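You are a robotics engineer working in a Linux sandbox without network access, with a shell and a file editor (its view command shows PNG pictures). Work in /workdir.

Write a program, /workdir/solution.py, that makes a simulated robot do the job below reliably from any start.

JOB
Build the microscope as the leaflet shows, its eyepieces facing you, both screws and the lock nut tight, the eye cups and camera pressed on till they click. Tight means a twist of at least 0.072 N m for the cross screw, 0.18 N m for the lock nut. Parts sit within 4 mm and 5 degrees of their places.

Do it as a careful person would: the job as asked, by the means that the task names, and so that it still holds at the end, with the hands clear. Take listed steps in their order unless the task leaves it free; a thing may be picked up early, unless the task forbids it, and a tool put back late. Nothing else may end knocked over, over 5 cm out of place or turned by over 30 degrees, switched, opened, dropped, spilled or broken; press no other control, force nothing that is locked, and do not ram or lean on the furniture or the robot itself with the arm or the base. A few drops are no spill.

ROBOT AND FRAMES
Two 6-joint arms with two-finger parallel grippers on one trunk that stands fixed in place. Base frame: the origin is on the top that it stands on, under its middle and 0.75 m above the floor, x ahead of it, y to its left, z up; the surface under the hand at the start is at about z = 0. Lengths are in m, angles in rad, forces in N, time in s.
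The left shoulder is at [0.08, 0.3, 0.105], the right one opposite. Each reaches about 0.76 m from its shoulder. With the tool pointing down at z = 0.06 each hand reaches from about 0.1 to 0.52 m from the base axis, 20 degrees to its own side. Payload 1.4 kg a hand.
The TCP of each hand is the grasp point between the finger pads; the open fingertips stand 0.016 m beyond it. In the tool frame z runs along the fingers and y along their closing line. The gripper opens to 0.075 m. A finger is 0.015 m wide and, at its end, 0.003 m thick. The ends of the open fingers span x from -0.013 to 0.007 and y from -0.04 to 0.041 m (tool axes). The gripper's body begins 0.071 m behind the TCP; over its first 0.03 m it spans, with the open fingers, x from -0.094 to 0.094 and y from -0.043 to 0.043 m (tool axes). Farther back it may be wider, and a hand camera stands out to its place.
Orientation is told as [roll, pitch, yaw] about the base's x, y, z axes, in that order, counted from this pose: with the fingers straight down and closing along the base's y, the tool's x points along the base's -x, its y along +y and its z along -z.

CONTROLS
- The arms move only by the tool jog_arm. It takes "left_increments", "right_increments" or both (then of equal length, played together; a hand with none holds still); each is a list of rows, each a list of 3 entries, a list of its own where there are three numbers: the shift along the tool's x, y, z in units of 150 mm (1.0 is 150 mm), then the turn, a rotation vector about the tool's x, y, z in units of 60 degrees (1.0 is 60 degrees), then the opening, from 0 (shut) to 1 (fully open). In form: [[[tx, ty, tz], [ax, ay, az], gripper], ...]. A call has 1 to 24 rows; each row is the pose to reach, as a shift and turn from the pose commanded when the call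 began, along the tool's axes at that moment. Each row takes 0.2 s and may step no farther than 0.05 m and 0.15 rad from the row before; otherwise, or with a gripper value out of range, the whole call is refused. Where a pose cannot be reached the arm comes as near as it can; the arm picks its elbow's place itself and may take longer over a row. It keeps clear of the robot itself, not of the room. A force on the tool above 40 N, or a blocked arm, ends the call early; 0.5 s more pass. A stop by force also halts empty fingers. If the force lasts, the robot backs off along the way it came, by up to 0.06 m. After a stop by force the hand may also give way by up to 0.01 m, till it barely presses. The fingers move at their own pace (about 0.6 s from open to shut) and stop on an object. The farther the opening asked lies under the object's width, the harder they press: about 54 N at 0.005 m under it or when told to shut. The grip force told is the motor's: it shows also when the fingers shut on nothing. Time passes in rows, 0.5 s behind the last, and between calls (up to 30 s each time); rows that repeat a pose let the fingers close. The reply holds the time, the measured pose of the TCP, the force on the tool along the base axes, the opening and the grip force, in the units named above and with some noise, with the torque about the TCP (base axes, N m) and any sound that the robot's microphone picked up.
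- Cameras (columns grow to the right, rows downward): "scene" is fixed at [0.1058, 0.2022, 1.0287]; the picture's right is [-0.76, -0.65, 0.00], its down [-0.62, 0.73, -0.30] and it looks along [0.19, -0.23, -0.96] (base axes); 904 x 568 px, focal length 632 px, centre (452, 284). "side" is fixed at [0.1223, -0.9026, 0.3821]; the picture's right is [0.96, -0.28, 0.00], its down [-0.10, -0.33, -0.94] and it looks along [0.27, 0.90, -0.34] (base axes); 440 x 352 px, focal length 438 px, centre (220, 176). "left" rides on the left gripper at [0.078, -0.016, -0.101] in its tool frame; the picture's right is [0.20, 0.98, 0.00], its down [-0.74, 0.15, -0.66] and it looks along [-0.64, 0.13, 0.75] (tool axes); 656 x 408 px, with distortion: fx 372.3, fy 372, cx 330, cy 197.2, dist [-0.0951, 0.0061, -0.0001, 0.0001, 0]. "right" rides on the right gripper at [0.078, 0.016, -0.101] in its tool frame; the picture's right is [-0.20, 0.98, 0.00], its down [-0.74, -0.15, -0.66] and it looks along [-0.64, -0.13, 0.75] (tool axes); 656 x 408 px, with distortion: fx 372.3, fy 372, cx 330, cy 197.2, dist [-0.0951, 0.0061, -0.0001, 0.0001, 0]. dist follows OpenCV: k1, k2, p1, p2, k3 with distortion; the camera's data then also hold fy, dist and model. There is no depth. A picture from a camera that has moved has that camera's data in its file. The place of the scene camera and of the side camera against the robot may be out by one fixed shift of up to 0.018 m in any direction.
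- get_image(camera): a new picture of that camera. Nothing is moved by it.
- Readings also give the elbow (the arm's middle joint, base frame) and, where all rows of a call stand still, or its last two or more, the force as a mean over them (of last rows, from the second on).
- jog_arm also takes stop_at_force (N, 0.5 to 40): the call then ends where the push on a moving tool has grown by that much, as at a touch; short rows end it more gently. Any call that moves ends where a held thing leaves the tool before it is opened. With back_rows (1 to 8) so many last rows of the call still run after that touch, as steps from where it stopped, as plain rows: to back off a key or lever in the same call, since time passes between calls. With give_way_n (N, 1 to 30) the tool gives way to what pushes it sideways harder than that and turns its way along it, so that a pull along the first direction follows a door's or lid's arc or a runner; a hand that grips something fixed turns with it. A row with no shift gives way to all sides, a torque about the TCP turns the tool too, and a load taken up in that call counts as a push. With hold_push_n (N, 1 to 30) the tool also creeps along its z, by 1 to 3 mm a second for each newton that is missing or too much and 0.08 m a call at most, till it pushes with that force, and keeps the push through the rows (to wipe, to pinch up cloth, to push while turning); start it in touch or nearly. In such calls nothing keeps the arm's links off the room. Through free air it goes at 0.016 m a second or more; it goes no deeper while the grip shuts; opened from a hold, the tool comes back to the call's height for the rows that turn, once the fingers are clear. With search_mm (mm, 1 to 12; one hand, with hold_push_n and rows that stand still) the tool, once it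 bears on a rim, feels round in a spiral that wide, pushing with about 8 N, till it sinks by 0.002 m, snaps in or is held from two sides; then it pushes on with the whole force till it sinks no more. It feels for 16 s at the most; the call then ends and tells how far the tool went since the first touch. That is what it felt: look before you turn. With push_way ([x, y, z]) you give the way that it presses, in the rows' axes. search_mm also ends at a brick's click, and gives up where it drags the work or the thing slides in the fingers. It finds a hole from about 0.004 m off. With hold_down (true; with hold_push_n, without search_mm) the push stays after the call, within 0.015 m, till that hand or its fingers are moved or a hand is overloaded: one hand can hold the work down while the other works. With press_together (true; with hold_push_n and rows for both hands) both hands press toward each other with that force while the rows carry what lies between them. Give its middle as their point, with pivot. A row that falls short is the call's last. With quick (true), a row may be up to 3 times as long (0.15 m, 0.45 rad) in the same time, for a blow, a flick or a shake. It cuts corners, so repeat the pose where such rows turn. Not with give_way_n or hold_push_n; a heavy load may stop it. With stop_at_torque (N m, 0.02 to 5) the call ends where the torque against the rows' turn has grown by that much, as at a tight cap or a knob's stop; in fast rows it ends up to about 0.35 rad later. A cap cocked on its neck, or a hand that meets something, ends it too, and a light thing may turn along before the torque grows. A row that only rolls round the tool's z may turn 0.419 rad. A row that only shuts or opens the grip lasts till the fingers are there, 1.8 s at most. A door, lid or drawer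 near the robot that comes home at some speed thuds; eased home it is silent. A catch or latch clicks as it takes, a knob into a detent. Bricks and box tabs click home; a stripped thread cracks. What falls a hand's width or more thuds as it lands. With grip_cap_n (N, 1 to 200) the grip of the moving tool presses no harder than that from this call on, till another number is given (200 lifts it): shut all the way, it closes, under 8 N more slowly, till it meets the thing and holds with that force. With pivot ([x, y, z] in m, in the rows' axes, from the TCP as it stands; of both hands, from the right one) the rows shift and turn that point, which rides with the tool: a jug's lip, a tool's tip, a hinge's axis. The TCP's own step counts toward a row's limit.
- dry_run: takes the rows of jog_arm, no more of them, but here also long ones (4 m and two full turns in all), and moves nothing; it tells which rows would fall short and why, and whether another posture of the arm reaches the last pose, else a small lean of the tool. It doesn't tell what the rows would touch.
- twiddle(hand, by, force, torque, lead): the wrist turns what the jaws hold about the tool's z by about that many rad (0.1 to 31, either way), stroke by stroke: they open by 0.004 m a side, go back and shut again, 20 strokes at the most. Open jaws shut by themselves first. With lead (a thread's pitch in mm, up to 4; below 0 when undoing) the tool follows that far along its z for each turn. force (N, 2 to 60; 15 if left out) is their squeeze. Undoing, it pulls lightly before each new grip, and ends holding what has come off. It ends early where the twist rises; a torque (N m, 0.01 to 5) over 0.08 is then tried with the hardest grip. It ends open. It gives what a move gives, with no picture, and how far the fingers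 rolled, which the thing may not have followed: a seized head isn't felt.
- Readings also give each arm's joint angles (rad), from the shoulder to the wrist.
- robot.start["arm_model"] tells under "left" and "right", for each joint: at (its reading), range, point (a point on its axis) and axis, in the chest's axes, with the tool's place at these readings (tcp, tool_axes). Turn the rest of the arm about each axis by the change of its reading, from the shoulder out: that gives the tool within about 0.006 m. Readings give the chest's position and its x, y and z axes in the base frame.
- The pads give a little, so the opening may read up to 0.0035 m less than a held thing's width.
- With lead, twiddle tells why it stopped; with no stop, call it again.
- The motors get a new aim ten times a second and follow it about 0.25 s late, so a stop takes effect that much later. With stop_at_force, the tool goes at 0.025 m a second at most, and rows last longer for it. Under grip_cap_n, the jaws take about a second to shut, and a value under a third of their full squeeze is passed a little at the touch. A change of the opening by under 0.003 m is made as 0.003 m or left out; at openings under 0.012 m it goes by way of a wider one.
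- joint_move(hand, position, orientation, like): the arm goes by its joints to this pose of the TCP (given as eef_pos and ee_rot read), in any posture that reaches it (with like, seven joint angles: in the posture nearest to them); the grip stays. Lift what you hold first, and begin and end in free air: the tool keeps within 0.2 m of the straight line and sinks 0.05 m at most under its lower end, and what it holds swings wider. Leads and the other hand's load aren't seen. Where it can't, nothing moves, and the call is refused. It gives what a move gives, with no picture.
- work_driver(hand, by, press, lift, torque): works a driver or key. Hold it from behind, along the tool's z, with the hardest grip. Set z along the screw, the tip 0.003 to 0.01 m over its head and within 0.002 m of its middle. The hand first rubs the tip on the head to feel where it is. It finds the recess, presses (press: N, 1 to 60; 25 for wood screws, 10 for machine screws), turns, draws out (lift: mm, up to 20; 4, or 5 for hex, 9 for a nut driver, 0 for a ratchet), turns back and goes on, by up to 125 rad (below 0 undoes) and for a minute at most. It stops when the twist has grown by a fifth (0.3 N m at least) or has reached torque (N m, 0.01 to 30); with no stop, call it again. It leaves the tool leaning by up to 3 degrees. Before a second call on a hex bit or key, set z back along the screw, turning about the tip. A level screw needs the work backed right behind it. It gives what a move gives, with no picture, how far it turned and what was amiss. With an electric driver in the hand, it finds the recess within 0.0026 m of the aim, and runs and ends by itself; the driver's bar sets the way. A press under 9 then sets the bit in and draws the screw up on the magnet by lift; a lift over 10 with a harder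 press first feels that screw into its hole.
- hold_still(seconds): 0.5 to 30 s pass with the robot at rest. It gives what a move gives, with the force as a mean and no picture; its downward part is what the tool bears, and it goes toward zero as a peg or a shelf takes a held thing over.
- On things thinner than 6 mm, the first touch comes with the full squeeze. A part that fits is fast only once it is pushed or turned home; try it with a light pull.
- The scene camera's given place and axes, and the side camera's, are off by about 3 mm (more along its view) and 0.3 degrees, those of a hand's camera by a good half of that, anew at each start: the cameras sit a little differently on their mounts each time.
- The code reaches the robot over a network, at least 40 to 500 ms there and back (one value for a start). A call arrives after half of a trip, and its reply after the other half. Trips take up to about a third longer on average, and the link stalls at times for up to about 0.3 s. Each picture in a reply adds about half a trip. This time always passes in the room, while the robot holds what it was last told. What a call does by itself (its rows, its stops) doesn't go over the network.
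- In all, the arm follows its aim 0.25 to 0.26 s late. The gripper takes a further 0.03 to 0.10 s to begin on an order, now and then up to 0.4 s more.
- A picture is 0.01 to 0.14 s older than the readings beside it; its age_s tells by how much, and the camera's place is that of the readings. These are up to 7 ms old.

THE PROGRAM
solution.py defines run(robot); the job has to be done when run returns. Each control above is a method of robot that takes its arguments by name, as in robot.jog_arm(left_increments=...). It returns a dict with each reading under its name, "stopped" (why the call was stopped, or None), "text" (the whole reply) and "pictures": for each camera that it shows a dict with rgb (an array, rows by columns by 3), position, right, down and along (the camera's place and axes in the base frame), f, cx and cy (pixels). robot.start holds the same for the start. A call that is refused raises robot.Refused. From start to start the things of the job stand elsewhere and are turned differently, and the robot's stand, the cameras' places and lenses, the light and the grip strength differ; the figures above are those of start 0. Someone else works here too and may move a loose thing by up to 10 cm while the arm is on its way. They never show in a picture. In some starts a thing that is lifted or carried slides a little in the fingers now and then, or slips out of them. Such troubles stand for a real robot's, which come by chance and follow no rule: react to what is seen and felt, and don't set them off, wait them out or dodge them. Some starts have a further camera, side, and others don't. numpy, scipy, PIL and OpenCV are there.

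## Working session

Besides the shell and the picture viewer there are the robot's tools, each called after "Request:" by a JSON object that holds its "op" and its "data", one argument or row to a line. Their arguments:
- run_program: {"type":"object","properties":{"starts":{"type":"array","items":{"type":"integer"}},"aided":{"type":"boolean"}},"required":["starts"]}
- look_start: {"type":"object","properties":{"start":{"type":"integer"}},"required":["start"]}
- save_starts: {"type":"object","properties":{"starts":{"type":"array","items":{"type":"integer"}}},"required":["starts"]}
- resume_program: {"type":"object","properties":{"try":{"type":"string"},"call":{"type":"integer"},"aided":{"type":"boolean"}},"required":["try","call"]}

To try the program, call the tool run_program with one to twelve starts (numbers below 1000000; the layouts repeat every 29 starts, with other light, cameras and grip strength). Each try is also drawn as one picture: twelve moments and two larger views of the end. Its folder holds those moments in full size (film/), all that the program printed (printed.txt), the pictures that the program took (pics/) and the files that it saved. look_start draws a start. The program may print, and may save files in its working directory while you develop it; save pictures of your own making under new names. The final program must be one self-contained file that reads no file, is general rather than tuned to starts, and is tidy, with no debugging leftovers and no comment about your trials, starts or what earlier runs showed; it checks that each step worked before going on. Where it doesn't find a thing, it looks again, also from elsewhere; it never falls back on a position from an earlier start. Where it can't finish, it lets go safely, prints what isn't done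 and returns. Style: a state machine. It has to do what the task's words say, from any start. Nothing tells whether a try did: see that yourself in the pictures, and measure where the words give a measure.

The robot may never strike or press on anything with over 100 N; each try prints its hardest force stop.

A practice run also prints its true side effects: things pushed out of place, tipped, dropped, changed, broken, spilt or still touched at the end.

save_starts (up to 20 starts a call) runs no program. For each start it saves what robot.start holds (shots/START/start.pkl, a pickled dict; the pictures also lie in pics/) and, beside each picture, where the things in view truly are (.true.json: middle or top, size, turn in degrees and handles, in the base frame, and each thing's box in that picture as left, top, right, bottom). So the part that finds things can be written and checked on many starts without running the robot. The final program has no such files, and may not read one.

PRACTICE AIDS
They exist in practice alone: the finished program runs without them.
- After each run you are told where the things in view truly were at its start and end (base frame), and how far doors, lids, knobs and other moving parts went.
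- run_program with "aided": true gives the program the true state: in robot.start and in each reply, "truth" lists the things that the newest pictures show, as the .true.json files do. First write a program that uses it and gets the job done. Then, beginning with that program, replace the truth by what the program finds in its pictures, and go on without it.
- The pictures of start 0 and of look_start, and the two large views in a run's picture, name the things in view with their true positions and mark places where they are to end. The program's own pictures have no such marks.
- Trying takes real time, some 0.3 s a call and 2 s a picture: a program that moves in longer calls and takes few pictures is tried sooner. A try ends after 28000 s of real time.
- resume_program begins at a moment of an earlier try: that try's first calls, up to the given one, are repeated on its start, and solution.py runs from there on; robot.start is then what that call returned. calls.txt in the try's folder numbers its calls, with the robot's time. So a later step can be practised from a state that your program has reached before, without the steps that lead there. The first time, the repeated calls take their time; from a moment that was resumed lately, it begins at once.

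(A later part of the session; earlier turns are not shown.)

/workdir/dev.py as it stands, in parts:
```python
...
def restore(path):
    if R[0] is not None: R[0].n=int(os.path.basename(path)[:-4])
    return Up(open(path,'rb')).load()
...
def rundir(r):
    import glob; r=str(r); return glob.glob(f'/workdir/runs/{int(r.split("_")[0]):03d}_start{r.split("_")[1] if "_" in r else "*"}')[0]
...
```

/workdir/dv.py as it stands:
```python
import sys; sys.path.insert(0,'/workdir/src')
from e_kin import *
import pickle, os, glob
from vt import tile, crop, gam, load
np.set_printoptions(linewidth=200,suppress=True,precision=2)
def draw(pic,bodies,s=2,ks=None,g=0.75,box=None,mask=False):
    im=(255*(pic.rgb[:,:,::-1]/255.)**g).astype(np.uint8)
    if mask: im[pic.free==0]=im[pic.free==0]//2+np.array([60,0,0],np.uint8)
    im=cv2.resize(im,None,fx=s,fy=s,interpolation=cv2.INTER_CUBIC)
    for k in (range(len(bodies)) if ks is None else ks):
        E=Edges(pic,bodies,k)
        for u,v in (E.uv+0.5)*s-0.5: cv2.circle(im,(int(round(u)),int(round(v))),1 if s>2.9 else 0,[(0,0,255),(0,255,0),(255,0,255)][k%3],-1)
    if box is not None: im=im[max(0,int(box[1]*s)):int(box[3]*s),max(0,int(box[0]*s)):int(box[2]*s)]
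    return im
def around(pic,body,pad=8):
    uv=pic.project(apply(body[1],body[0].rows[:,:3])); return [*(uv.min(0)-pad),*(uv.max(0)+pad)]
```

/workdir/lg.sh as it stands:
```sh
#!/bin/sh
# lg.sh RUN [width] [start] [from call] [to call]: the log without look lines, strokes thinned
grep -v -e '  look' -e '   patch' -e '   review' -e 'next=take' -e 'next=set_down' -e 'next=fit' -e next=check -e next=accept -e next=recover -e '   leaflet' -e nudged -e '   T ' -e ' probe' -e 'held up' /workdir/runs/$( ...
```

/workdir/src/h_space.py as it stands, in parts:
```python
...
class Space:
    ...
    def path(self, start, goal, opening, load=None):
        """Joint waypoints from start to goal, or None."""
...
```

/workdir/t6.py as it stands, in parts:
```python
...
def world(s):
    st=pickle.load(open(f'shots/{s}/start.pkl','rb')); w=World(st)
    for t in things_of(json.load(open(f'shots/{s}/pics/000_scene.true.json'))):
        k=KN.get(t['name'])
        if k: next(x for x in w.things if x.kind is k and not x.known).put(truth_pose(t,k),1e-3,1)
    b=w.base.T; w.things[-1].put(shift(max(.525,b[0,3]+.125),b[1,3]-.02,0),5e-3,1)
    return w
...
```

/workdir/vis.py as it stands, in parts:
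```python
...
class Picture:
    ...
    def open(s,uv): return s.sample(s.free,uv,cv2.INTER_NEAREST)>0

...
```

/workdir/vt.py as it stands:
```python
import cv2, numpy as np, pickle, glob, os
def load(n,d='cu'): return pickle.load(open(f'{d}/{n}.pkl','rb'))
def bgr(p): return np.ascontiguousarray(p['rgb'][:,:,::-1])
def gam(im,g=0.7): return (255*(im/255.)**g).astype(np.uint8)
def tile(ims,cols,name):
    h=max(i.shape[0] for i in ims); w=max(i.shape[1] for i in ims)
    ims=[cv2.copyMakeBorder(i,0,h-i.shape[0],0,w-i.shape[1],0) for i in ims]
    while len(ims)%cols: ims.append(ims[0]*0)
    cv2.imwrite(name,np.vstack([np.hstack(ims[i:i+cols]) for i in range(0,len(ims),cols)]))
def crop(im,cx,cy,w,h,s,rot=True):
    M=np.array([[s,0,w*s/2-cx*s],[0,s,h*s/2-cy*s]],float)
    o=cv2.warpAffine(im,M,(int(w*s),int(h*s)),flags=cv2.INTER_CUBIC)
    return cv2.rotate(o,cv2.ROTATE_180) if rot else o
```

```bash
cd /workdir && ./lg.sh 65 170 51 195 730 | grep -v "^[0-9]* ==" | grep -v "torque grew" | head -120
```

```text
197 hover [0.2 -0.3 6.4|0.2 0.1 0.1] [0.2 0.2 0.3|0.1 0.1 0.1] [-1.3 -0.4 -1.6]
199 seen [0.1 -0.1 -3.2|0.4 -0.1 0.1] [1.5 -0.3 0.6] 1.05
201 seen [0.1 -0.1 -3.5|0.2 -0.2 0.1] [5.5 0.6 3.2] 2.5
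205 result 0.9381 132.8 [-0.1 0.1 -0.7|-0.2 -0.1 0.4] [0.3 0.3 0.6|0.1 0.1 0.2]
208 result 0.7104 226 [-0.1 0.2 -0.3|-0.1 0.0 0.3] [0.2 0.2 0.3|0.1 0.1 0.2]
208 swing 80 80
208 errand left screw screw False l c0.7 l83.5 w9 h153 z21 l c0.7 l83.5 w9 h-37 z21 [0.49 0.21]
212 TROUBLE the screw is not in its place
221 swing 80 80
221 errand left screw screw False l c0.8 l83.5 w9 h111 z14 l c0.7 l83.5 w9 h-37 z14 [0.235 0.06]
224 TROUBLE the screw is not in its place
264 swing 80 80
264 errand left screw screw False l c1.5 l45 w9 h-102 z23 l c0.8 l45 w9 h-30 z23 [0.31 -0.21]
279 grip screw 0.0077 [-1.5 0.8 0.5|0.1 -0.2 0.3]
282 load screw [1.5 0.0 -0.3|-0.0 0.3 -0.0]
283 put screw [1.8 0.8 0.4|0.2 -0.3 0.2]
287 swing 80 80
287 errand left screw screw True l c0.9 l39 w9 h-30 z25 l c2.7 l39 w9 h-110^ z25 b1.5 [0.442 -0.0288]
298 grip screw 0.0077 [-0.1 -0.5 0.1|-0.2 0.2 -0.5]
302 load screw 0 [0.1 0.0 -0.0|0.0 -0.2 0.0]
311 hover [-0.3 0.2 17.4|0.4 0.0 0.2] [0.5 0.4 0.5|0.5 0.5 0.5] [-9.9 2.6 -0.7]
313 seen [-0.4 0.1 -5.9|0.3 -0.1 0.3] [0.2 -0.4 1.3] 11.75
315 seen [0.7 0.2 -7.3|-0.0 -0.4 -0.2] [-3.3 0.9 1.1] 10
319 result 0.9081 10.26 [-0.3 0.3 4.9|-0.1 -0.2 0.0] [0.7 0.8 1.5|2.0 2.0 0.1]
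330   stroke 5 0.0078 [-7.6 3.6 0.5] [-0.04 0.02 0.07] [1.1 0.1 1.8|0.1 0.6 0.1]
360   stroke 2.067 0.0077 [-10.7 3.8 0.5] [-0.24 0.02 0.06] [-1.8 -0.5 2.2|0.1 -0.1 0.4]
393 result 0.9189 8.172 [-0.0 -0.0 -0.2|0.0 -0.0 0.0] [0.1 0.1 0.4|0.1 0.1 0.1]
407   firm True 0.0073 [-5.7 2 1.4] [0.03 -0.05 0.13] [-2.6 -0.1 0.9|-0.6 -0.3 0.2]
410   firm True 0.0075 [-5.6 1 0.4] [0.05 -0.05 0.16] [-2.8 -0.3 0.9|-0.8 -0.1 -0.1]
412 swing 12 64
412 errand right screw zoom barrel False r c0.3 l27 w58 h15 z83 r c0.4 l27 w58 h-15 z83 [0.32 -0.38]
422 grip zoom barrel 0.0568 [0.1 0.4 -0.2|-0.2 -0.2 0.0]
425 load zoom barrel [-0.3 -0.1 -0.0|0.4 0.1 -0.2]
428 put zoom barrel [0.5 -0.6 0.6|-0.1 0.5 -0.3]
432 swing 64 64
432 errand right screw screw False l c3.6 l72 w19 h-79^ z10 l c3.1 l72 w19 h-2 z10 [0.455 0.075]
436 TROUBLE the screw is not in its place
482 swing 64 64
482 errand right screw screw False r c0.6 l83.5 w9 h113 z15 r c0.5 l83.5 w9 h180 z15 [0.285 -0.22]
485 TROUBLE the screw has moved
485 swing 64 64
485 errand right screw screw False r c0.6 l95 w9 h106^ z19 r c0.6 l95 w9 h150^ z19 [0.285 -0.22]
493 grip screw 0.0026 [0.7 0.3 0.2|0.2 0.1 -0.5]
495 TROUBLE the screw is not in its place
497 errand right screw screw True r c0.9 l39 w9 h3 z25 r c2.4 l39 w9 h100^ z25 b1.6 [0.453 -0.0915]
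508 grip screw 0.0051 [0.4 -0.6 0.7|0.2 0.2 0.6]
512 load screw 0 [-0.4 0.0 -0.7|-0.0 -0.2 -0.0]
532 hover [-0.0 0.0 17.2|0.1 0.0 -0.2] [0.6 0.4 0.6|0.5 0.5 0.5] [1.9 0.4 -1.4]
534 seen [-0.2 0.3 1.2|-0.0 0.0 -0.3] [4.5 0.8 10.7] 11.75
535 wiggled
536 seen [-0.0 -0.1 -0.0|-0.1 0.5 -0.4] [-4.1 0.8 8.9] 11.75
537    ! the right tool went since the first touch: [-0.001, -0.0001, -0.0003]
538 seen [-0.0 1.2 -0.4|0.5 0.7 0.4] [-2.9 -0.2 8.6] 11.75
563 hover [0.3 0.3 17.3|-0.1 0.0 -0.2] [1.1 1.0 1.0|1.5 1.5 1.5] [0.4 -0.3 -1]
565 seen [0.4 0.3 1.6|-0.3 -0.1 -0.3] [3.1 -0.5 13.3] 11.75
566 wiggled
567 seen [0.7 -0.2 0.3|0.0 0.4 -0.3] [-5.3 0.5 8.5] 11.75
568    ! the right tool went since the first touch: [-0.002, 0.0001, -0.0004]
569 seen [1.1 1.5 -0.2|-0.8 0.6 0.4] [1.3 -0.3 8.7] 11.75
584 hover [1.0 0.1 17.3|0.1 -0.2 -0.0] [1.3 1.2 1.3|2.0 2.0 2.0] [4.1 0.3 -0.6]
586 seen [1.1 0.2 1.7|-0.2 -0.2 -0.0] [4 -0.4 12.1] 11.75
587 wiggled
588 seen [0.8 -0.9 1.7|-0.4 -0.1 -0.3] [-4.3 -0.7 10.7] 11.75
589    ! the right tool went since the first touch: [-0.0047, -0.0015, 0.0026]
590 seen [0.5 4.1 4.4|-1.2 -1.1 1.6] [3 0.1 7.5] 11.75
607 hover [-1.0 -0.8 18.5|-0.1 0.1 -0.0] [1.5 1.5 1.5|2.5 2.5 2.5] [0.1 0.7 -0.4]
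609 seen [-0.5 -0.2 1.1|-0.6 0.0 -0.1] [3.2 -0.5 13.1] 11.75
610 wiggled
611 seen [-0.4 -0.9 -0.4|-0.7 0.6 -0.3] [-3.6 -0.8 10.3] 11.75
612    ! the right tool went since the first touch: [-0.0046, -0.0015, 0.0035]
613 seen [-0.5 3.9 3.4|-1.6 -0.8 1.4] [3.6 1.1 8] 11.75
628 hover [0.4 0.9 17.8|0.2 -0.1 -0.4] [1.7 1.7 1.7|2.8 2.8 2.8] [1.1 0.9 -1]
630 seen [0.4 0.6 1.5|-0.1 -0.1 -0.5] [-2 -0.3 10.1] 11.75
631 wiggled
632 seen [0.2 -0.2 1.1|-0.2 0.0 -0.7] [-4 0.9 10.6] 11.75
633    ! the right tool went since the first touch: [0.0017, 0.0002, 0.0044]
634 seen [0.8 -2.0 5.9|-0.3 -1.7 -0.9] [3 -2.2 13.6] 11.75
652 hover [0.1 -1.2 18.1|0.2 -0.0 0.3] [2.0 1.9 1.9|3.2 3.2 3.2] [-4.3 0.5 0]
654 seen [0.3 -1.6 1.7|-0.1 -0.2 0.1] [3.7 0 11.2] 11.75
655 wiggled
656 seen [0.1 -2.3 1.5|-0.2 -0.1 -0.0] [-3.5 -0.7 9.3] 11.75
657    ! the right tool went since the first touch: [-0.0029, -0.0001, -0.0003]
658 seen [0.5 0.4 1.2|-1.1 0.1 0.9] [2 -0.4 9.8] 11.75
671 hover [0.0 -0.0 17.5|0.2 0.4 -0.3] [2.1 2.1 2.0|3.5 3.5 3.5] [-1 0 -2.4]
673 seen [0.1 -0.8 0.2|-0.1 0.4 -0.5] [4.8 -0.9 9.9] 11.75
674 wiggled
675 seen [0.2 -1.3 -0.1|-0.3 0.5 -0.6] [-3.2 -0.7 6.3] 11.75
676    ! the right tool went since the first touch: [-0.0028, -0.0014, 0.0008]
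677 seen [-0.6 1.7 0.9|-0.8 0.2 0.6] [4.1 1.2 9.1] 11.75
681 TROUBLE the right screw does not go in
684 load screw [-0.0 -0.0 -0.0|-0.0 0.0 -0.0]
686 put screw [-12.6 5.1 -11.7|-0.7 3.6 2.0]
687 TROUBLE the screw does not come down on the table
687 TROUBLE there is no place to put the screw down
719 load screw [-0.0 0.0 -0.0|-0.0 0.0 -0.0]
721 put screw [-11.9 3.5 -11.2|-0.8 3.3 0.8]
722 TROUBLE the screw does not come down on the table
722 TROUBLE there is no place to put the screw down
723    ! stopped in row 6 (right hand): the force on the tool changed by as much as was asked; the commanded pose now lies on the row's line, as far along as the tool got
```

```bash
cd /workdir && sed -n '/^432 /,/^512 /p' runs/065_start51/log.txt | cut -c1-230 | head -80; cat dev.py | head -120
```

```text
432   look barre:281/0.81 eyepi:122/0.78 head:107/0.76 tube:7/0.98
432 == checkpoint right screw next=plan t=880 cpu=77
432 == checkpoint right screw next=fetch t=880 cpu=77
432 swing 64 64
432 errand right screw screw False l c3.6 l72 w19 h-79^ z10 l c3.1 l72 w19 h-2 z10 [0.455 0.075]
432 == checkpoint right screw next=take t=880 cpu=82
436   nudged short spacer 0.6698 0.8772 [-0.1 -1.4 0.1|-0.0 0.0 -1.5]
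436   look space:64/0.88 lamp:62/0.89 screw:34/0.33
436    review screw 0.8409 0.8909
436 TROUBLE the screw is not in its place
436 == checkpoint right screw next=recover t=898 cpu=83
438   look lamp:517/0.78 base:132/0.89 arm:208/0.44 clip:47/0.83 disc:8/0.96
438    patch [154 50] 13 0.635 screw 0.00
438    patch [597 313] 10.9 0.7384 screw 1.19
438    patch [434 20] 4.112 0.7157 screw 0.00
438    patch [427 42] 2.133 0.7111 screw 0.00
438    patch [424 52] 2.127 0.709 screw 0.00
438    patch [422 60] 1.732 0.7072 screw 0.00
441   look base:170/0.98 lamp:218/0.80 barre:159/0.95 arm:153/0.75 head:122/0.87 colum:81/0.89 block:70/0.90 camer:58/0.87 space:50/0.82 cup:48/0.91 disc:46/0.99 cup:44/0.96 space:38/0.72 tube:37/0.93 eyepi:31/0.74 clip:27/0.80 ey
441    review wooden block 1.473 1.523
444   look lamp:61/0.62
444    patch [337 131] 13.27 0.9525 screw 0.00
446   nudged focus arm 0.5485 0.7316 [2.1 -0.2 0.1|-0.0 -0.0 -0.9]
446   look base:194/0.73 lamp:527/0.83 arm:435/0.73 colum:66/0.51 clip:42/0.87 disc:18/0.90 clip:13/0.64 screw:6/0.76 space:6/0.00
446    patch [320 133] 18.7 0.6843 screw 0.00
446    patch [611 359] 2.879 0.8679 screw 0.00
446    patch [598 372] 2.467 0.8722 screw 0.00
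446    patch [621 348] 2.287 0.8645 screw 0.00
448   look space:121/0.70 arm:58/0.69 lamp:40/0.91 space:9/0.60
448    patch [214 32] 20.08 0.6288 screw 0.00
448    patch [131 34] 19.06 0.6143 screw 0.96
448    patch [54 38] 18.59 0.6005 screw 1.29
448    patch [294 32] 19.48 0.6428 screw 0.00
448    patch [225 331] 7.224 0.7451 screw 0.00
448    patch [320 20] 3.464 0.6432 screw 0.00
448    patch [170 45] 2.501 0.6253 screw 0.00
448    patch [320 51] 2.616 0.654 screw 0.00
448    patch [213 112] 2.542 0.6563 screw 0.00
450   look space:86/0.73
450    patch [137 150] 19.46 0.6562 screw 1.02
450    patch [61 153] 18.34 0.6427 screw 0.97
450    patch [6 160] 4.87 0.634 screw 0.00
450    patch [251 142] 2.521 0.6739 screw 0.00
452   look arm:220/0.67 space:63/0.72 space:31/0.58
452    patch [251 33] 20.57 0.6351 screw 1.15
452    patch [333 34] 20.21 0.6506 screw 0.94
452    patch [252 140] 20.07 0.6736 screw 0.00
452    patch [482 41] 20.05 0.6812 screw 1.21
452    patch [410 37] 19.3 0.6658 screw 1.21
452    patch [381 313] 8.286 0.7761 screw 0.00
452    patch [237 119] 5.816 0.6628 screw 0.00
452    patch [430 23] 5.191 0.6646 screw 0.00
452    patch [201 81] 4.357 0.6424 screw 0.00
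452    patch [255 333] 4.706 0.7535 screw 0.00
452    patch [384 238] 4.387 0.7415 screw 0.00
452    patch [295 45] 2.148 0.6475 screw 0.00
452    patch [431 58] 1.918 0.678 screw 0.00
452    patch [307 46] 1.72 0.6501 screw 0.00
452    patch [202 134] 1.62 0.6614 screw 0.00
454   look arm:77/0.65 space:35/0.70
454    patch [146 148] 19.15 0.6557 screw 0.97
454    patch [303 146] 19.84 0.6826 screw 1.17
454    patch [378 145] 18.97 0.6961 screw 1.00
454    patch [236 147] 10.44 0.6712 screw 1.29
454    patch [398 156] 6.863 0.7041 screw 0.99
454    patch [333 161] 6.618 0.6938 screw 0.00
454    patch [399 131] 4.81 0.6942 screw 0.00
454    patch [334 134] 2.37 0.684 screw 0.00
454    patch [256 164] 1.802 0.6811 screw 0.00
456   look lamp:203/0.84 arm:189/0.65 space:119/0.61
456    patch [603 177] 5.875 0.7584 screw 0.00
456    patch [279 281] 5.661 0.7309 screw 0.00
456    patch [201 113] 2.689 0.6521 screw 0.00
458   look lamp:481/0.73 arm:395/0.64 base:76/0.84 space:37/0.69
458    patch [157 127] 12.07 0.65 screw 0.00
458    patch [309 220] 7.053 0.7124 screw 0.00
458    patch [35 192] 2.75 0.6482 screw 0.00
458    patch [337 269] 2.449 0.7384 screw 0.00
458    patch [169 156] 1.752 0.6622 screw 0.00
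458    patch [160 124] 8.542 0.6494 screw 0.00
# dev harness: call counting, checkpoints, overlays, truth
import sys,os,pickle,json,time,io
sys.path[:0]=['/workdir','/workdir/src']
import importlib
MODS=sorted(f[:-3] for f in os.listdir('/workdir/src') if f.endswith('.py'))
top=importlib.import_module(MODS[-1]); globals().update({k:v for k,v in vars(top).items() if not k.startswith('__')})
import dv
from t6 import KN,truth_pose,things_of,LEAF,desc
import resource
def fmt(x):
    if isinstance(x,np.ndarray):
        if x.shape==(6,): return '[%s|%s]'%(' '.join('%.1f'%(v*1e3) for v in x[:3]),' '.join('%.1f'%(v/DEG) for v in x[3:]))
        return '['+' '.join('%.3g'%v for v in x.ravel())+']'
    return '%.4g'%x if isinstance(x,float) else str(x)
class Rob:
    def __init__(s,robot): s.r,s.n,s.start,s.Refused,s.t,s.truth=robot,0,robot.start,robot.Refused,0,None; s.log=open('log.txt','w')
    def __getattr__(s,k):
        def f(**kw):
            s.n+=1; r=getattr(s.r,k)(**kw); s.t=r.get('time_s',s.t)
            if 'truth' in r: s.truth=things_of(r['truth'])
            ex=[l for l in r.get('text','').split('\n') if not l.startswith(('time_s','left_','right_','chest','stops so far')) and 'joints allow' not in l and (k!='get_image' or 'heard' in l or 'snap' in l)]
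            if ex: s.note('   !',' / '.join(ex)[:400])
            return r
        return f
    def note(s,*a): print(s.n,*map(fmt,a),file=s.log,flush=True)
R=[None]
def _note(*a): R[0].note(*a) if R[0] else print(*map(fmt,a))
for m in MODS:
    if hasattr(sys.modules[m],'note'): sys.modules[m].note=_note; sys.modules[m].desc=desc
note=_note
NAMED={}
for k,v in list(globals().items()):
    if isinstance(v,Kind):
        NAMED[k]=v; NAMED[k+'.s']=v.shape
        for i,g in enumerate(v.grips): NAMED[f'{k}.g{i}']=g
for i,st in enumerate(STEPS): NAMED[f'st{i}']=st
IDS={id(v):k for k,v in NAMED.items()}
class Pk(pickle.Pickler):
    def persistent_id(s,o): return 'robot' if isinstance(o,Rob) else 'blanks' if type(o) is dict and isinstance(o.get('right'),Picture) else IDS.get(id(o))
class Up(pickle.Unpickler):
    def persistent_load(s,k): return R[0] if k=='robot' else World.blanks if k=='blanks' else NAMED[k]
World.blanks={h:Picture(pickle.load(open('/workdir/shots/1/start.pkl','rb'))['pictures'][h]) for h in HANDS}
def save(obj,tag):
    os.makedirs('ck',exist_ok=True); Pk(open(f'ck/{R[0].n}.pkl','wb')).dump(obj); note('== checkpoint',tag,'t=%.0f cpu=%.0f'%(R[0].t,time.process_time()))
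def restore(path):
    if R[0] is not None: R[0].n=int(os.path.basename(path)[:-4])
    return Up(open(path,'rb')).load()
import zlib
_view,_follow=World.view,World.follow
def view(w,data,name):
    if R[0] is not None:
        f=io.BytesIO(); d=dict(data); d['rgb']=cv2.imencode('.png',np.asarray(d['rgb']))[1]; Pk(f).dump((w,d,name)); os.makedirs('o',exist_ok=True)
        open(f'o/{R[0].n or name}.z','wb').write(zlib.compress(f.getvalue(),1))
    return _view(w,data,name)
def brief(v): return ' '.join(f'{t.kind.name.split()[-1][:5]}:{v.amount[t]:.0f}/{q:.2f}' for t,q in v.quality.items())
def follow(w,v,*a,**k):
    _follow(w,v,*a,**k)
    if R[0] is not None: note('  look',brief(v))
    return v
World.view,World.follow=view,follow
def rundir(r):
    import glob; r=str(r); return glob.glob(f'/workdir/runs/{int(r.split("_")[0]):03d}_start{r.split("_")[1] if "_" in r else "*"}')[0]
def replay(r,n):
    while str(n).isdigit() and int(n)>0 and not os.path.exists(f'{rundir(r)}/o/{n}.z'): n=int(n)-1
    w,d,name=Up(io.BytesIO(zlib.decompress(open(f'{rundir(r)}/o/{n}.z','rb').read()))).load(); d['rgb']=cv2.imdecode(d['rgb'],1)
    return w,d,name
def start(robot):
    R[0]=Rob(robot); return R[0]
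def from_truth(w,truth):
    for t in truth:
        k=KN.get(t['name'])
        if k is None: continue
        T=truth_pose(t,k)
        if any(x.kind is k and norm(apply(x.T,k.shape.centre)-apply(T,k.shape.centre))<0.012 for x in w.known()): continue
        x=next((x for x in w.things if x.kind is k and not x.known),None)
        if x: x.put(T,1.5*MM,1.5 if k.folds or k is SCREW else .1)
import o_job,traceback
o_job.desc=desc
UPTO=[99]
def _ck(job):
    job.trouble=job.__dict__.get('trouble')
    save(job,'%s next=%s'%(job.step and job.step.name,job.state and job.state.__name__))
    if len(job.built)-1>=UPTO[0] or R[0].n>3000: job.state=None
o_job.checkpoint=_ck
def go(robot,resume=None,upto=99,fix=None):
    rob=start(robot); UPTO[0]=upto
    try:
        job=restore(f'/workdir/runs/{resume[0]}/ck/{resume[1]}.pkl') if resume else Job(rob)
        if fix: job=fix(job,rob) or job
        job.run()
    except Exception: note(traceback.format_exc())
Lost.__reduce__=lambda s:(Lost,(s.thing,))
Arm.holding=0.0
World.clicked=False
Thing.rise=UP*HOVER
Thing.play=np.zeros((6,6))
Tool.slack=0.0
World.refused=[]
World.rng=np.random.default_rng(0)
if os.getcwd()=='/workdir' and os.path.exists('v/a.png'): os.remove('v/a.png')
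class RR: Refused=KeyError
```

```bash
cd /workdir && ls runs/065_start51 | head -20; grep -E "^(20[89]|21[0-9]|22[0-9]|26[0-4]|47[0-9]|48[0-9]|49[0-9]|50[0-9]|51[0-2]) " runs/065_start51/log.txt | grep -v -E "patch.*screw (0\.|1\.[01])" | grep -v "==" | cut -c1-170 | head -60; cat src/h_find.py
```

```text
calls.txt
ck
film
film.png
log.txt
o
pics
printed.txt
solution.py
208   look barre:298/0.90 colum:226/0.71 base:71/0.89 tube:82/0.85 head:76/0.72 clip:48/0.89 eyepi:43/0.63 screw:22/0.70
208 result 0.7104 226 [-0.1 0.2 -0.3|-0.1 0.0 0.3] [0.2 0.2 0.3|0.1 0.1 0.2]
208 swing 80 80
208 errand left screw screw False l c0.7 l83.5 w9 h153 z21 l c0.7 l83.5 w9 h-37 z21 [0.49 0.21]
212   look space:119/0.67 screw:33/0.52 lamp:8/0.93
212    review screw 0.6904 1.022
212 TROUBLE the screw is not in its place
214   look space:113/0.60 space:9/0.63
214    patch [149 70] 19.67 0.6255 screw 1.20
217   nudged long spacer 0.3186 0.8192 [-3.9 -1.3 0.0|0.0 -0.0 -2.1]
217   look base:170/0.97 lamp:216/0.80 arm:153/0.93 barre:151/0.94 head:123/0.87 colum:95/0.91 block:70/0.90 camer:58/0.96 space:50/0.85 cup:48/0.94 disc:46/0.99 cup:44/0
217    review wooden block 1.469 1.519
217    review screw 1.723 1.773
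219   look arm:64/0.81 space:20/0.95
221   look arm:331/0.67 space:118/0.71 space:32/0.73
221    patch [396 304] 11.79 0.7721 screw 1.30
221 swing 80 80
221 errand left screw screw False l c0.8 l83.5 w9 h111 z14 l c0.7 l83.5 w9 h-37 z14 [0.235 0.06]
224   look space:50/0.47 screw:35/0.38 nut:29/0.95 arm:15/0.86
224    review screw 0.4728 0.6605
224 TROUBLE the screw is not in its place
226   look arm:107/0.71
226    patch [473 120] 20.09 0.7098 screw 1.23
226    patch [400 118] 18.88 0.6949 screw 1.27
229   look base:170/0.98 lamp:216/0.80 arm:153/0.93 barre:152/0.95 head:122/0.87 colum:94/0.91 block:70/0.90 camer:58/0.96 space:50/0.85 cup:48/0.91 disc:46/0.99 cup:44/0
229    review wooden block 1.475 1.525
264   look lamp:546/0.74 base:58/0.72 space:110/0.61 arm:76/0.65
264    review ring lamp 1.614 1.664
264    patch [25 193] 9.993 0.6505 screw 1.56
264 swing 80 80
264 errand left screw screw False l c1.5 l45 w9 h-102 z23 l c0.8 l45 w9 h-30 z23 [0.31 -0.21]
472   look base:151/0.83 block:141/0.80 eyepi:107/0.79 clip:71/0.89 tube:50/0.84 disc:49/0.35 colum:49/0.94 head:23/0.94 cup:15/0.92 eyepi:12/0.21
472    review wooden block 1.434 1.484
476   look base:72/0.91 arm:155/0.66 space:90/0.61
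480   nudged binocular head 0.4019 0.6422 [-2.6 -3.9 0.9|-0.1 0.1 0.2]
480   look head:249/0.64
482   look head:295/0.73 block:131/0.88 barre:111/0.88 camer:108/0.73 tube:89/0.74 eyepi:63/0.86 cup:8/0.80
482    review wooden block 1.483 1.533
482    patch [76 266] 9.627 0.8051 screw 1.45
482 swing 64 64
482 errand right screw screw False r c0.6 l83.5 w9 h113 z15 r c0.5 l83.5 w9 h180 z15 [0.285 -0.22]
485   look barre:217/0.84 cup:150/0.72 screw:40/0.59
485    review screw 1.233 1.347
485 TROUBLE the screw has moved
485 swing 64 64
485 errand right screw screw False r c0.6 l95 w9 h106^ z19 r c0.6 l95 w9 h150^ z19 [0.285 -0.22]
487   nudged camera 0.1678 0.7474 [-3.4 2.4 0.0|-0.0 0.0 3.2]
487   look barre:200/0.83 cup:92/0.82 screw:35/0.65 camer:18/0.75
487    review screw 1.297 1.347
489   look barre:139/0.80 cup:50/0.91 screw:38/0.55 camer:25/0.86
493 grip screw 0.0026 [0.7 0.3 0.2|0.2 0.1 -0.5]
495 TROUBLE the screw is not in its place
497   nudged camera 0.4868 0.7508 [2.6 -1.8 0.0|0.0 -0.0 -2.1]
497   look cup:128/0.79 cup:101/0.90 camer:30/0.75 block:17/0.82
497    review eye cup 1.758 1.808
497    patch [482 45] 17.89 0.631 screw 1.40
497 errand right screw screw True r c0.9 l39 w9 h3 z25 r c2.4 l39 w9 h100^ z25 b1.6 [0.453 -0.0915]
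499   nudged screw 0.5853 0.8521 [0.3 -1.8 2.6|-2.4 -0.0 0.3]
499   look barre:139/0.75 cup:93/0.80 camer:87/0.80 screw:28/0.85
499    review screw 1.466 1.516
from g_world import *
# ---------------------------------------------------------------------------------------------
# Finding things in a picture: patches that aren't table are compared with each kind's looks.

# For each colour, the least and most brightness and paleness of a top, then of a wall.
# Both are reckoned against the table: paleness 0 is its hue, 1 is grey, and more is bluish.
LOOKS = {WHITE: (-0.4, 9, 0.5, 1.6, -1.0, 9, -0.2, 1.6), BLACK: (-9, -0.25, 0.0, 1.75, -9, -0.45, -0.5, 1.75),
         GREY: (-0.8, 0.25, 0.4, 1.7, -9, 0.0, -0.3, 1.7), STEEL: (-0.8, 9, 0.35, 1.7, -1.1, 9, -0.4, 1.7),
         BLUE: (-9, 9, 1.75, 99, -9, 9, 1.3, 99), LENS: (-9, 9, 1.0, 99, -9, 9, 0.5, 99),
         RED: (-9, 9, -99, 99, -9, 9, -99, 99), YELLOW: (-0.6, 9, -99, 0.5, -9, 9, -99, 0.5),
         PAPER: (-1.5, 9, 0.3, 9, -1.5, 9, 0.3, 9), PINE: (-0.5, 9, -0.9, 0.35, -1.2, 9, -0.9, 0.35)}
AROUND = 2 * WOOD


class Search:
    """What a view shows besides the known things."""

    def __init__(self, world, view):
        self.world, self.view, self.picture = world, view, view.picture
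        self.back = inv(view.camera.T)
        self.bodies = [(shape, self.back @ T) for shape, T in ROBOT]
        self.explain()
        self.maps, self.strangers = self.classify(), []

    def explain(self, but=None):
        """Masks out the robot and the known things."""
        self.open = self.picture.free.copy()
        self.others = [(t.shape, self.back @ t.T) for t in self.view.amount if t.known and t is not but] + self.bodies
        for shape, T in self.others:
            for solid in shape.solids:
                self.picture.cover(apply(T, solid.corners), 6 if shape is LEAFLET.shape else 3, self.open)

    def on_table(self, uv, z=0.0):
        T = inv(self.back)
        rays = self.picture.rays(uv) @ T[:3, :3].T
        return T[:3, 3] + rays * ((z - T[2, 3]) / np.minimum(rays[:, 2:], -1e-3))

    def classify(self):
        """For each colour and side, a map of how much each pixel speaks for it; None with no table in view."""
        g = np.log(self.picture.image + 10)
        light, red, yellow = g.mean(-1), g[..., 0] - g[..., 1], g[..., 1] - g[..., 2]
        uv = np.argwhere(self.open[::4, ::4])[:, ::-1] * 4
        x, y, _ = self.on_table(uv).T
        u, v = uv[(x > -0.03) & (x < 0.6) & (y > -0.7) & (y < 0.6)].T
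        warm = (red[v, u] > 0.08) & (red[v, u] < 0.42) & (yellow[v, u] > 0.22) & (yellow[v, u] < 0.55)
        if warm.sum() < 300:
            return None
        u, v = u[warm], v[warm]
        red, yellow = red - np.median(red[v, u]), yellow - np.median(yellow[v, u])
        pale = -(0.18 * red + 0.25 * yellow) / 0.095
        hue = (np.abs(pale) < 0.35) & (red < 0.15)
        share = (hue & (light > np.median(light[v, u]) - 0.7)).astype(np.float32)
        light = light - (cv2.blur(light * share, (101, 101)) + 0.02 * np.median(light[v, u])) / (cv2.blur(share, (101, 101)) + 0.02)
        self.wood, self.light = hue & (light > -0.6), light
        uv = np.argwhere(cv2.erode((self.wood & self.open)[::2, ::2], np.ones((3, 3), np.uint8)))[:, ::-1] * 2
        x, y, _ = self.on_table(uv).T
        uv = np.vstack([uv[(x > -0.08) & (x < 0.72) & (np.abs(y) < 0.86)], np.c_[u, v][:3]])
        self.top = cv2.fillConvexPoly(np.zeros_like(self.open), cv2.convexHull(uv.astype(np.int32)), 1)
        maps = np.zeros((2 * len(ALBEDO), *light.shape), np.float32)
        maps[AROUND] = np.where(self.wood, 1, -1)
        for colour, limits in LOOKS.items():
            for side, (dark, bright, least, most) in enumerate((limits[:4], limits[4:])):
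                fits = (light > dark) & (light < bright) & (pale > least) & (pale < most) & ((red > 0.2) == (colour == RED))
                maps[2 * colour + side] = np.where(fits, np.where(self.wood, 0.3, 1), -1)
        return maps

    def pattern(self, shape, T, count):
        """Points over a body as the camera sees it and on the table round it, with the map for each."""
        uv = self.picture.project(apply(self.back @ T, shape.rows[:, :3]))
        low, high = np.clip([uv.min(0), uv.max(0)], -60, np.array(self.open.shape[::-1]) + 60)
        step = max(math.sqrt(np.prod(high - low) / count), 1.0)
        rim = math.ceil(2.0 / step) + 1
        us, vs = (np.arange(a - (rim + 1) * step, b + (rim + 2) * step, step) for a, b in zip(low, high))
        uv = grid(us, vs, 0)[:, :2]
        rays = self.picture.rays(uv)
        depth, what = cast([(shape, self.back @ T)], rays)
        inside = (what[:, 0] == 0).reshape(len(vs), len(us)).astype(np.uint8)
        near, far = (cv2.dilate(inside, np.ones((2 * k + 1,) * 2, np.uint8)).ravel() > 0 for k in (rim - 1, rim))
        around, inside = self.on_table(uv[far & ~near]), inside.ravel() > 0
        around = around[around[:, 0] < 0.67]
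        points = np.vstack([apply(inv(self.back), rays[inside] * depth[inside, None]), around])
        return points, np.r_[2 * what[inside, 3] + (what[inside, 2] > 0), np.full(len(around), AROUND)].astype(int)

    def likeness(self, shape, T, shifts=np.zeros((1, 3)), count=900):
        """How well the colours in and round a body agree with the picture, under each shift."""
        points, labels = self.pattern(shape, T, count)
        uv = self.picture.project(apply(self.back, points + shifts[:, None]))
        u, v = np.moveaxis(np.clip(np.round(uv).astype(int), 0, np.array(self.open.shape[::-1]) - 1), -1, 0)
        votes, least = self.maps[labels, v, u] * self.open[v, u], 0.3 if shape is LEAFLET.shape else 0.75
        inner, outer = (votes[:, part].sum(1) / np.maximum(self.open[v, u][:, part].sum(1), least * part.sum() + 1)
                        for part in (labels != AROUND, labels == AROUND))
        return 0.6 * inner + 0.4 * outer

    def guess(self, kind, middle, reach, rests, yaws):
        """The pose near a point at which the colours agree best, and how well."""
        steps = np.linspace(-reach, reach, 11)
        shifts, best = grid(steps, steps, 0.0), (-1.0, None)
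        for rest in rests:
            lying = rest[2, 2] < 0.9
            for yaw in yaws or np.arange(0, 360 // (1 if lying else kind.folds or 360), 15):
                T = rz(yaw * DEG) @ rest
                T = shift(*(middle - apply(T, kind.shape.centre))[:2], 0) @ T
                scores = self.likeness(kind.shape, T, shifts, 150)
                best = max(best, (scores.max(), pose(shifts[scores.argmax()]) @ T), key=lambda b: b[0])
        return best

    def patches(self):
        """The middle, width and mean votes of each patch that is neither table nor known, the largest first."""
        strange = cv2.morphologyEx((self.open & ~self.wood).astype(np.uint8), cv2.MORPH_CLOSE, np.ones((3, 3), np.uint8))
        found = []
        for neck in (1, 5, 11):
            mask = cv2.morphologyEx(strange & self.top, cv2.MORPH_OPEN, cv2.getStructuringElement(cv2.MORPH_ELLIPSE, (neck, neck)))
            count, labels, stats, middles = cv2.connectedComponentsWithStats(mask)
            for k in sorted(range(1, count), key=lambda k: -stats[k, 4]):
                x, y, w, h, area = stats[k]
                place = self.on_table(middles[k][None])[0]
                scale = apply(self.back, place)[2] / self.picture.f[0]
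                own = labels[y:y + h, x:x + w] == k
                if (area > 5 * neck ** 2 and 0 < scale < 3 * MM and self.world.may_hold(place)
                        and self.open[y:y + h, x:x + w][own].mean() > 0.7):
                    found.append((middles[k], math.sqrt(area), scale, (self.maps[:, y:y + h, x:x + w][:, own] > 0).mean(1)))
        return found

    def confirm(self, kind, T, metres, degrees):
        """Fits a guess to the edges. Gives its worth and pose."""
        if not (kind.folds or T[2, 2] < 0.9):
            degrees = 0.1
        A = adjoint(inv(T) @ self.view.camera.T)
        prior = on_table(T, metres, degrees) + A @ self.view.camera.doubt() @ A.T
        fit = Fit(self.picture, [(kind.shape, self.back @ T)] + self.others, prior)
        if fit.amount < 5 or fit.solve().quality < SEEN:
            return 0.0, T
        T = inv(self.back) @ fit.T
        return fit.quality + self.likeness(kind.shape, T)[0], T

    def best_turn(self, kind, T, worth):
        """The best of a pose and of those turned from it that may be taken for it."""
        middle = apply(T, kind.shape.centre)
        turns = [(180,), (-20, 20, 70, 90, 110)][kind.folds == 2] if kind.folds or T[2, 2] < 0.9 else ()
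        return max([(worth, T)] + [self.confirm(kind, about(middle, rz(a * DEG)) @ T, 2 * MM, 6) for a in turns], key=lambda f: f[0])

    def adopt(self, thing, T, worth):
        """Takes a thing to be at rest at about T, and lets this view place it."""
        rest = min(thing.kind.rests, key=lambda rest: norm(rest[2] - T[2]))
        level = turn_onto(T[:3, :3] @ rest[2, :3], UP) @ pose(R=T[:3, :3])
        middle = apply(T, thing.shape.centre)
        eye = self.view.camera.T[:3, 3]
        height = apply(rest, thing.shape.centre)[2]
        middle = eye + (middle - eye) * (height - eye[2]) / (middle[2] - eye[2])
        thing.put(pose(middle) @ level @ pose(-thing.shape.centre), 0.03, 20)
        camera = self.view.camera
        error = twist(inv(inv(camera.T) @ thing.T) @ self.back @ T)
        thing.measure(camera, error, loosely(thing.shape, 0.004 * norm(middle - eye), 2))
        self.world.observe(self.view, thing)
        thing.grain, thing.worth = self.grain(thing), worth
        self.explain()

    def grain(self, thing):
        return norm(apply(self.back @ thing.T, thing.shape.centre)) / self.picture.f[0]

    def review(self, thing):
        """Checks that a loose thing is what it was taken for, and that it lies the right way round."""
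        self.explain(thing)
        uv = self.picture.project(apply(self.back @ thing.T, thing.kind.skin))
        if (self.picture.sample(self.open, uv, cv2.INTER_NEAREST) > 0).mean() > 0.7:
            worth = self.view.quality[thing] + self.likeness(thing.shape, thing.T)[0]
            best, T = self.best_turn(thing.kind, thing.T, worth + 0.05)
            note("   review", thing.kind.name, worth, best)
            if best < SURE and self.has_rival(uv.mean(0), best) or best < (1.2 if thing.kind is SCREW else 1.1):
                self.world.doubt_in(thing)
            elif best > worth + 0.05:
                self.adopt(thing, T, best)
            thing.grain, thing.worth = min(thing.grain, self.grain(thing)), max(thing.worth, worth)
        self.explain()

    def has_rival(self, middle, worth):
        """Whether the patch at a place in the picture is taken for one of the missing things, which matches it better."""
        patches = [patch for patch in self.patches() if norm(patch[0] - middle) < 0.7 * patch[1]]
        return any(self.identify(*patch, False, worth + 0.15) for patch in patches[:1])

    def run(self, fallen=False):
        """Looks for the things that aren't known. With fallen, also for such as lie on their sides."""
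        if self.maps is None:
            return
        for thing in list(self.view.quality):
            unsure = self.view.lacks(thing) or fallen and thing.worth < SURE
            if thing.loose and self.grain(thing) < (2 if unsure else 0.7) * thing.grain:
                self.review(thing)
        for thing in self.world.things[-2:]:
            if not thing.known:
                guesses = [self.guess(LEAFLET, (0.6, y, 0), 0.06, LEAFLET.rests, (-8, 0, 8)) for y in np.arange(-0.6, 0.7, 0.12)]
                score, T = max(guesses, key=lambda g: g[0])
                worth, T = self.confirm(LEAFLET, T, 8 * MM, 3) if score > 0.5 else (0, T)
                note("   leaflet", score, worth, T[:2, 3], yaw_of(T) / DEG)
                if worth < 1.2:
                    break
                self.adopt(thing, T, worth)
        tried, patches = [], self.patches()
        while patches:
            middle, width, scale, votes = patches.pop(0)
            if all(norm(np.r_[middle, 2 * width] - other) > 0.25 * width for other in tried):
                tried.append(np.r_[middle, 2 * width])
                if self.identify(middle, width, scale, votes, fallen):
                    patches = self.patches()
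        self.strangers = [self.on_table(middle[None])[0] for middle, width, scale, _ in self.patches() if 5 * MM < width * scale < 0.1]
        self.chart()

    def identify(self, middle, width, scale, votes, fallen, least=0.0):
        """Tells whether a patch is one of the things that aren't known."""
        wanted, size, guesses = {t.kind: t for t in self.world.things[:-2] if not t.known}, width * scale, []
        for kind in wanted:
            if (kind.sizes[0] < size < kind.sizes[1] and kind.shape.radius > 10 * scale
                    and votes[kind.colours].max() > 0.25):
                rests = kind.rests if fallen else kind.rests[:1]
                place = self.on_table(middle[None], apply(rests[0], kind.shape.centre)[2] if kind is not COLUMN else 0.03)[0]
                reach = 0.4 * kind.shape.radius + 2 * MM
                guesses.append((*self.guess(kind, place, reach, rests, None), kind, reach))
        if BLOCK in wanted and size < 8 * MM and scale < 1.5 * MM and votes[2 * BLACK] > 0.25:
            x, y, _ = self.on_table(middle[None], BLOCK.shape.high[2])[0]
            poses = [shift(x, y, 0) @ rz(a * DEG) @ mm(18, 0, 0) for a in range(0, 360, 6)]
            T = min(poses, key=lambda T: self.picture.sample(self.picture.image, self.picture.project(apply(self.back @ T, [(0.018, 0, 0.011)]))).sum())
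            guesses.append((1.0, T, BLOCK, 4 * MM))
        found = [(*self.confirm(kind, T, reach / 8 + MM, 6), kind)
                 for score, T, kind, reach in sorted(guesses, key=lambda g: -g[0])[:3] if score > 0.35]
        worth, T, kind = max(found, key=lambda f: f[0], default=(0, None, None))
        found and note("   patch", middle.round(), size * 1000, scale * 1000, *["%s %.2f" % (f[2].name, f[0]) for f in found])
        if worth > 1.0:
            worth, T = self.best_turn(kind, T, worth)
        taken = worth > 1.0 and worth > max(self.world.worth_needed(kind, T), least)
        if taken:
            self.adopt(wanted[kind], T, worth)
        return taken

    def chart(self):
        table = self.world.table
        seen = apply(self.back, table.points)
        uv = self.picture.project(seen)
        near = (seen[:, 2] > 0.05) & (np.hypot(seen[:, 0], seen[:, 1]) < 1.3 * seen[:, 2])
        light = cv2.GaussianBlur(self.light, (0, 0), 1.3)
        edges = np.hypot(cv2.Sobel(light, -1, 1, 0), cv2.Sobel(light, -1, 0, 1)) > 0.3
        marred = cv2.dilate(cv2.erode(self.open, np.ones((5, 5), np.uint8)) & (edges | ~self.wood), np.ones((5, 5), np.uint8))
        masks = (self.open & self.wood, self.open & ~self.wood, marred)
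        table.mark(*(near & (self.picture.sample(mask, uv, cv2.INTER_NEAREST) > 0) for mask in masks), self.world.known())
```

```bash
cd /workdir && cat ov.py | head -40; python3 ov.py 65_51 212 224 485 499 -s 0.75
```

```text
# ov.py RUN n1 n2 ... [-r raw] [-b before] [-c x,y,w,h] [-s scale] [-k kindname]: tile overlays
from dev import *
from vt import tile,gam
a=sys.argv[1:]; c=None; s=1.0; kn=None
if '-c' in a: c=list(map(int,a[a.index('-c')+1].split(',')))
if '-s' in a: s=float(a[a.index('-s')+1])
if '-k' in a: kn=a[a.index('-k')+1]
ns=[x for i,x in enumerate(a[1:],1) if x.isdigit() and a[i-1] not in('-s',)]; ims=[]
for n in ns:
    w,d,name=replay(a[0],n); v=w.view(d,name)
    if '-b' not in a: w.follow(v); print(n,brief(v))
    back=inv(v.camera.T); vis=[t for t in w.known() if v.picture.may_show(apply(back@t.T,t.shape.centre),t.shape.radius)]
    bodies=[(t.shape,back@t.T) for t in vis]; S=max(s,2)
    im=dv.draw(v.picture,bodies,S,ks=[] if '-r' in a else range(len(vis)),g=0.7)
    if kn:
        t=min((t for t in vis if kn in t.kind.name),key=lambda t:norm(apply(back@t.T,t.shape.centre))); uv=v.picture.project(apply(back@t.T,t.shape.centre)); W,H_=(c or [0,0,160,160])[2:]
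        cc=[int(max(0,uv[0]-W/2)),int(max(0,uv[1]-H_/2)),W,H_]
    else: cc=c
    if cc: im=im[int(S*cc[1]):int(S*(cc[1]+cc[3])),int(S*cc[0]):int(S*(cc[0]+cc[2]))]
    im=cv2.resize(im,None,fx=s/S,fy=s/S,interpolation=cv2.INTER_AREA); cv2.putText(im,n,(3,14),0,.5,(255,255,255)); ims.append(im)
tile(ims,min(len(ims),max(1,1400//ims[0].shape[1])),'v/a.png')
212 space:119/0.67 screw:33/0.52 lamp:8/0.93
224 space:50/0.47 screw:35/0.38 nut:29/0.95 arm:15/0.86
485 barre:217/0.84 cup:150/0.72 screw:40/0.59
  nudged screw 0.5853 0.8521 [0.3 -1.8 2.6|-2.4 -0.0 0.3]
499 barre:139/0.75 cup:93/0.80 camer:87/0.80 screw:28/0.85
```

View /workdir/v/a.png

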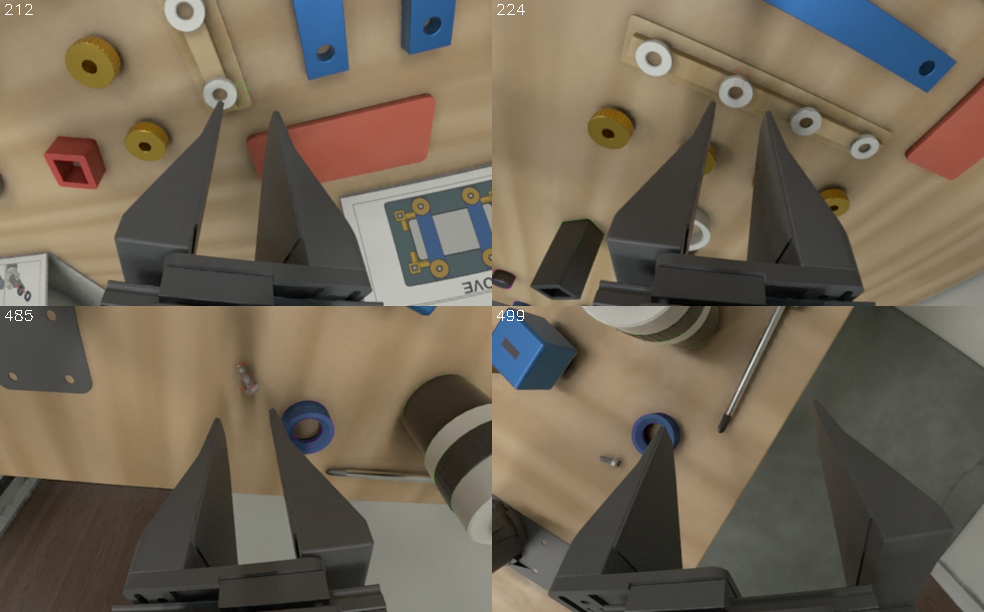

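```bash
cd /workdir && python3 - <<'E'
import json,glob
for s in (22,):
    seen={}
    for f in glob.glob(f'shots/{s}/**/*.true.json',recursive=True):
        d=json.load(open(f)); 
        for t in (d if isinstance(d,list) else d.get('things',[])):
            seen[(t['name'],tuple(round(x,2) for x in t.get('middle',t.get('top'))))]=t.get('size')
    for k,v in sorted(seen.items()): print(k,v)
E
grep -n "SCREW\|BLOCK" src/*.py | cut -c1-220; python3 - <<'E'
from dev import *
for n in (0,208,264,432,482):
    import glob
    ns=sorted(int(os.path.basename(f)[:-4]) for f in glob.glob(rundir('65_51')+'/ck/*.pkl'))
    m=min(ns,key=lambda k:abs(k-n)); job=restore(f'{rundir("65_51")}/ck/{m}.pkl')
    print(m,[(t.kind.name,t.known,t.T[:3,3].round(3).tolist(),round(t.T[2,2],2),round(t.worth,2)) for t in job.world.things if t.kind in (SCREW,BLOCK)])
E
```

```text
src/c_parts.py:78:SCREW = Kind("screw", [Solid(STEEL, (0, 15), d=5, bevel=0.6), Solid(STEEL, (15, 18.9), d=8.6, bevel=0.9)], 0, 0.004,
src/c_parts.py:124:BLOCK = Kind("wooden block", [Solid(PINE, (0, 11.3), box=(64, 24), bevel=0.4), *dots(11.3, 4.9, 18)], 2)
src/c_parts.py:180:    Step("left screw", SCREW, "base", mm(-32, 60, 11), 15, 7.5, Thread(5, 0.8, 0.08, 55, -1.6)),
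src/c_parts.py:181:    Step("right screw", SCREW, "base", mm(32, 60, 11), 15, 7.5, Thread(5, 0.8, 0.08, 55, -1.6)),
src/g_world.py:142:        self.things = [Thing(self.belief, kind) for kind in [BASE, *(step.kind for step in STEPS), BLOCK, LEAFLET, LEAFLET]]
src/g_world.py:162:        return min(LIKELY + count * (0.25 if kind is SCREW else 0.08), SURE)
src/h_find.py:169:            if best < SURE and self.has_rival(uv.mean(0), best) or best < (1.2 if thing.kind is SCREW else 1.1):
src/h_find.py:218:        if BLOCK in wanted and size < 8 * MM and scale < 1.5 * MM and votes[2 * BLACK] > 0.25:
src/h_find.py:219:            x, y, _ = self.on_table(middle[None], BLOCK.shape.high[2])[0]
src/h_find.py:222:            guesses.append((1.0, T, BLOCK, 4 * MM))
src/k_hands.py:32:        if view.quality.get(thing, 1.0) < (SEEN if steady else 0.55) and thing.kind is not SCREW:
src/k_hands.py:169:        if thing.kind is SCREW and thing.loose and thing in view.quality:
28 [('screw', True, [0.34, -0.224, 0.002], np.float64(0.11), np.float64(1.54)), ('screw', True, [0.401, 0.411, 0.002], np.float64(0.11), np.float64(1.38)), ('wooden block', True, [0.216, -0.216, -0.0], np.float64(1.0), np.float64(1.48))]
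208 [('screw', True, [0.339, -0.224, 0.002], np.float64(0.11), np.float64(1.54)), ('screw', True, [0.399, 0.412, 0.003], np.float64(0.11), np.float64(1.38)), ('wooden block', True, [0.215, -0.216, -0.0], np.float64(1.0), np.float64(1.48))]
264 [('screw', True, [0.339, -0.224, 0.002], np.float64(0.11), np.float64(1.72)), ('screw', True, [0.57, 0.13, 0.003], np.float64(0.11), np.float64(1.56)), ('wooden block', True, [0.214, -0.216, -0.0], np.float64(1.0), np.float64(1.48))]
432 [('screw', True, [0.442, -0.029, 0.011], np.float64(1.0), np.float64(1.72)), ('screw', True, [0.57, 0.131, 0.003], np.float64(0.11), np.float64(1.56)), ('wooden block', True, [0.214, -0.216, -0.0], np.float64(1.0), np.float64(1.48))]
482 [('screw', True, [0.442, -0.028, 0.011], np.float64(1.0), np.float64(1.72)), ('screw', True, [0.183, -0.366, 0.002], np.float64(0.11), np.float64(1.48)), ('wooden block', True, [0.214, -0.216, -0.0], np.float64(1.0), np.float64(1.48))]Traceback (most recent call last):
  File "<stdin>", line 7, in <module>
TypeError: 'NoneType' object is not iterable
```

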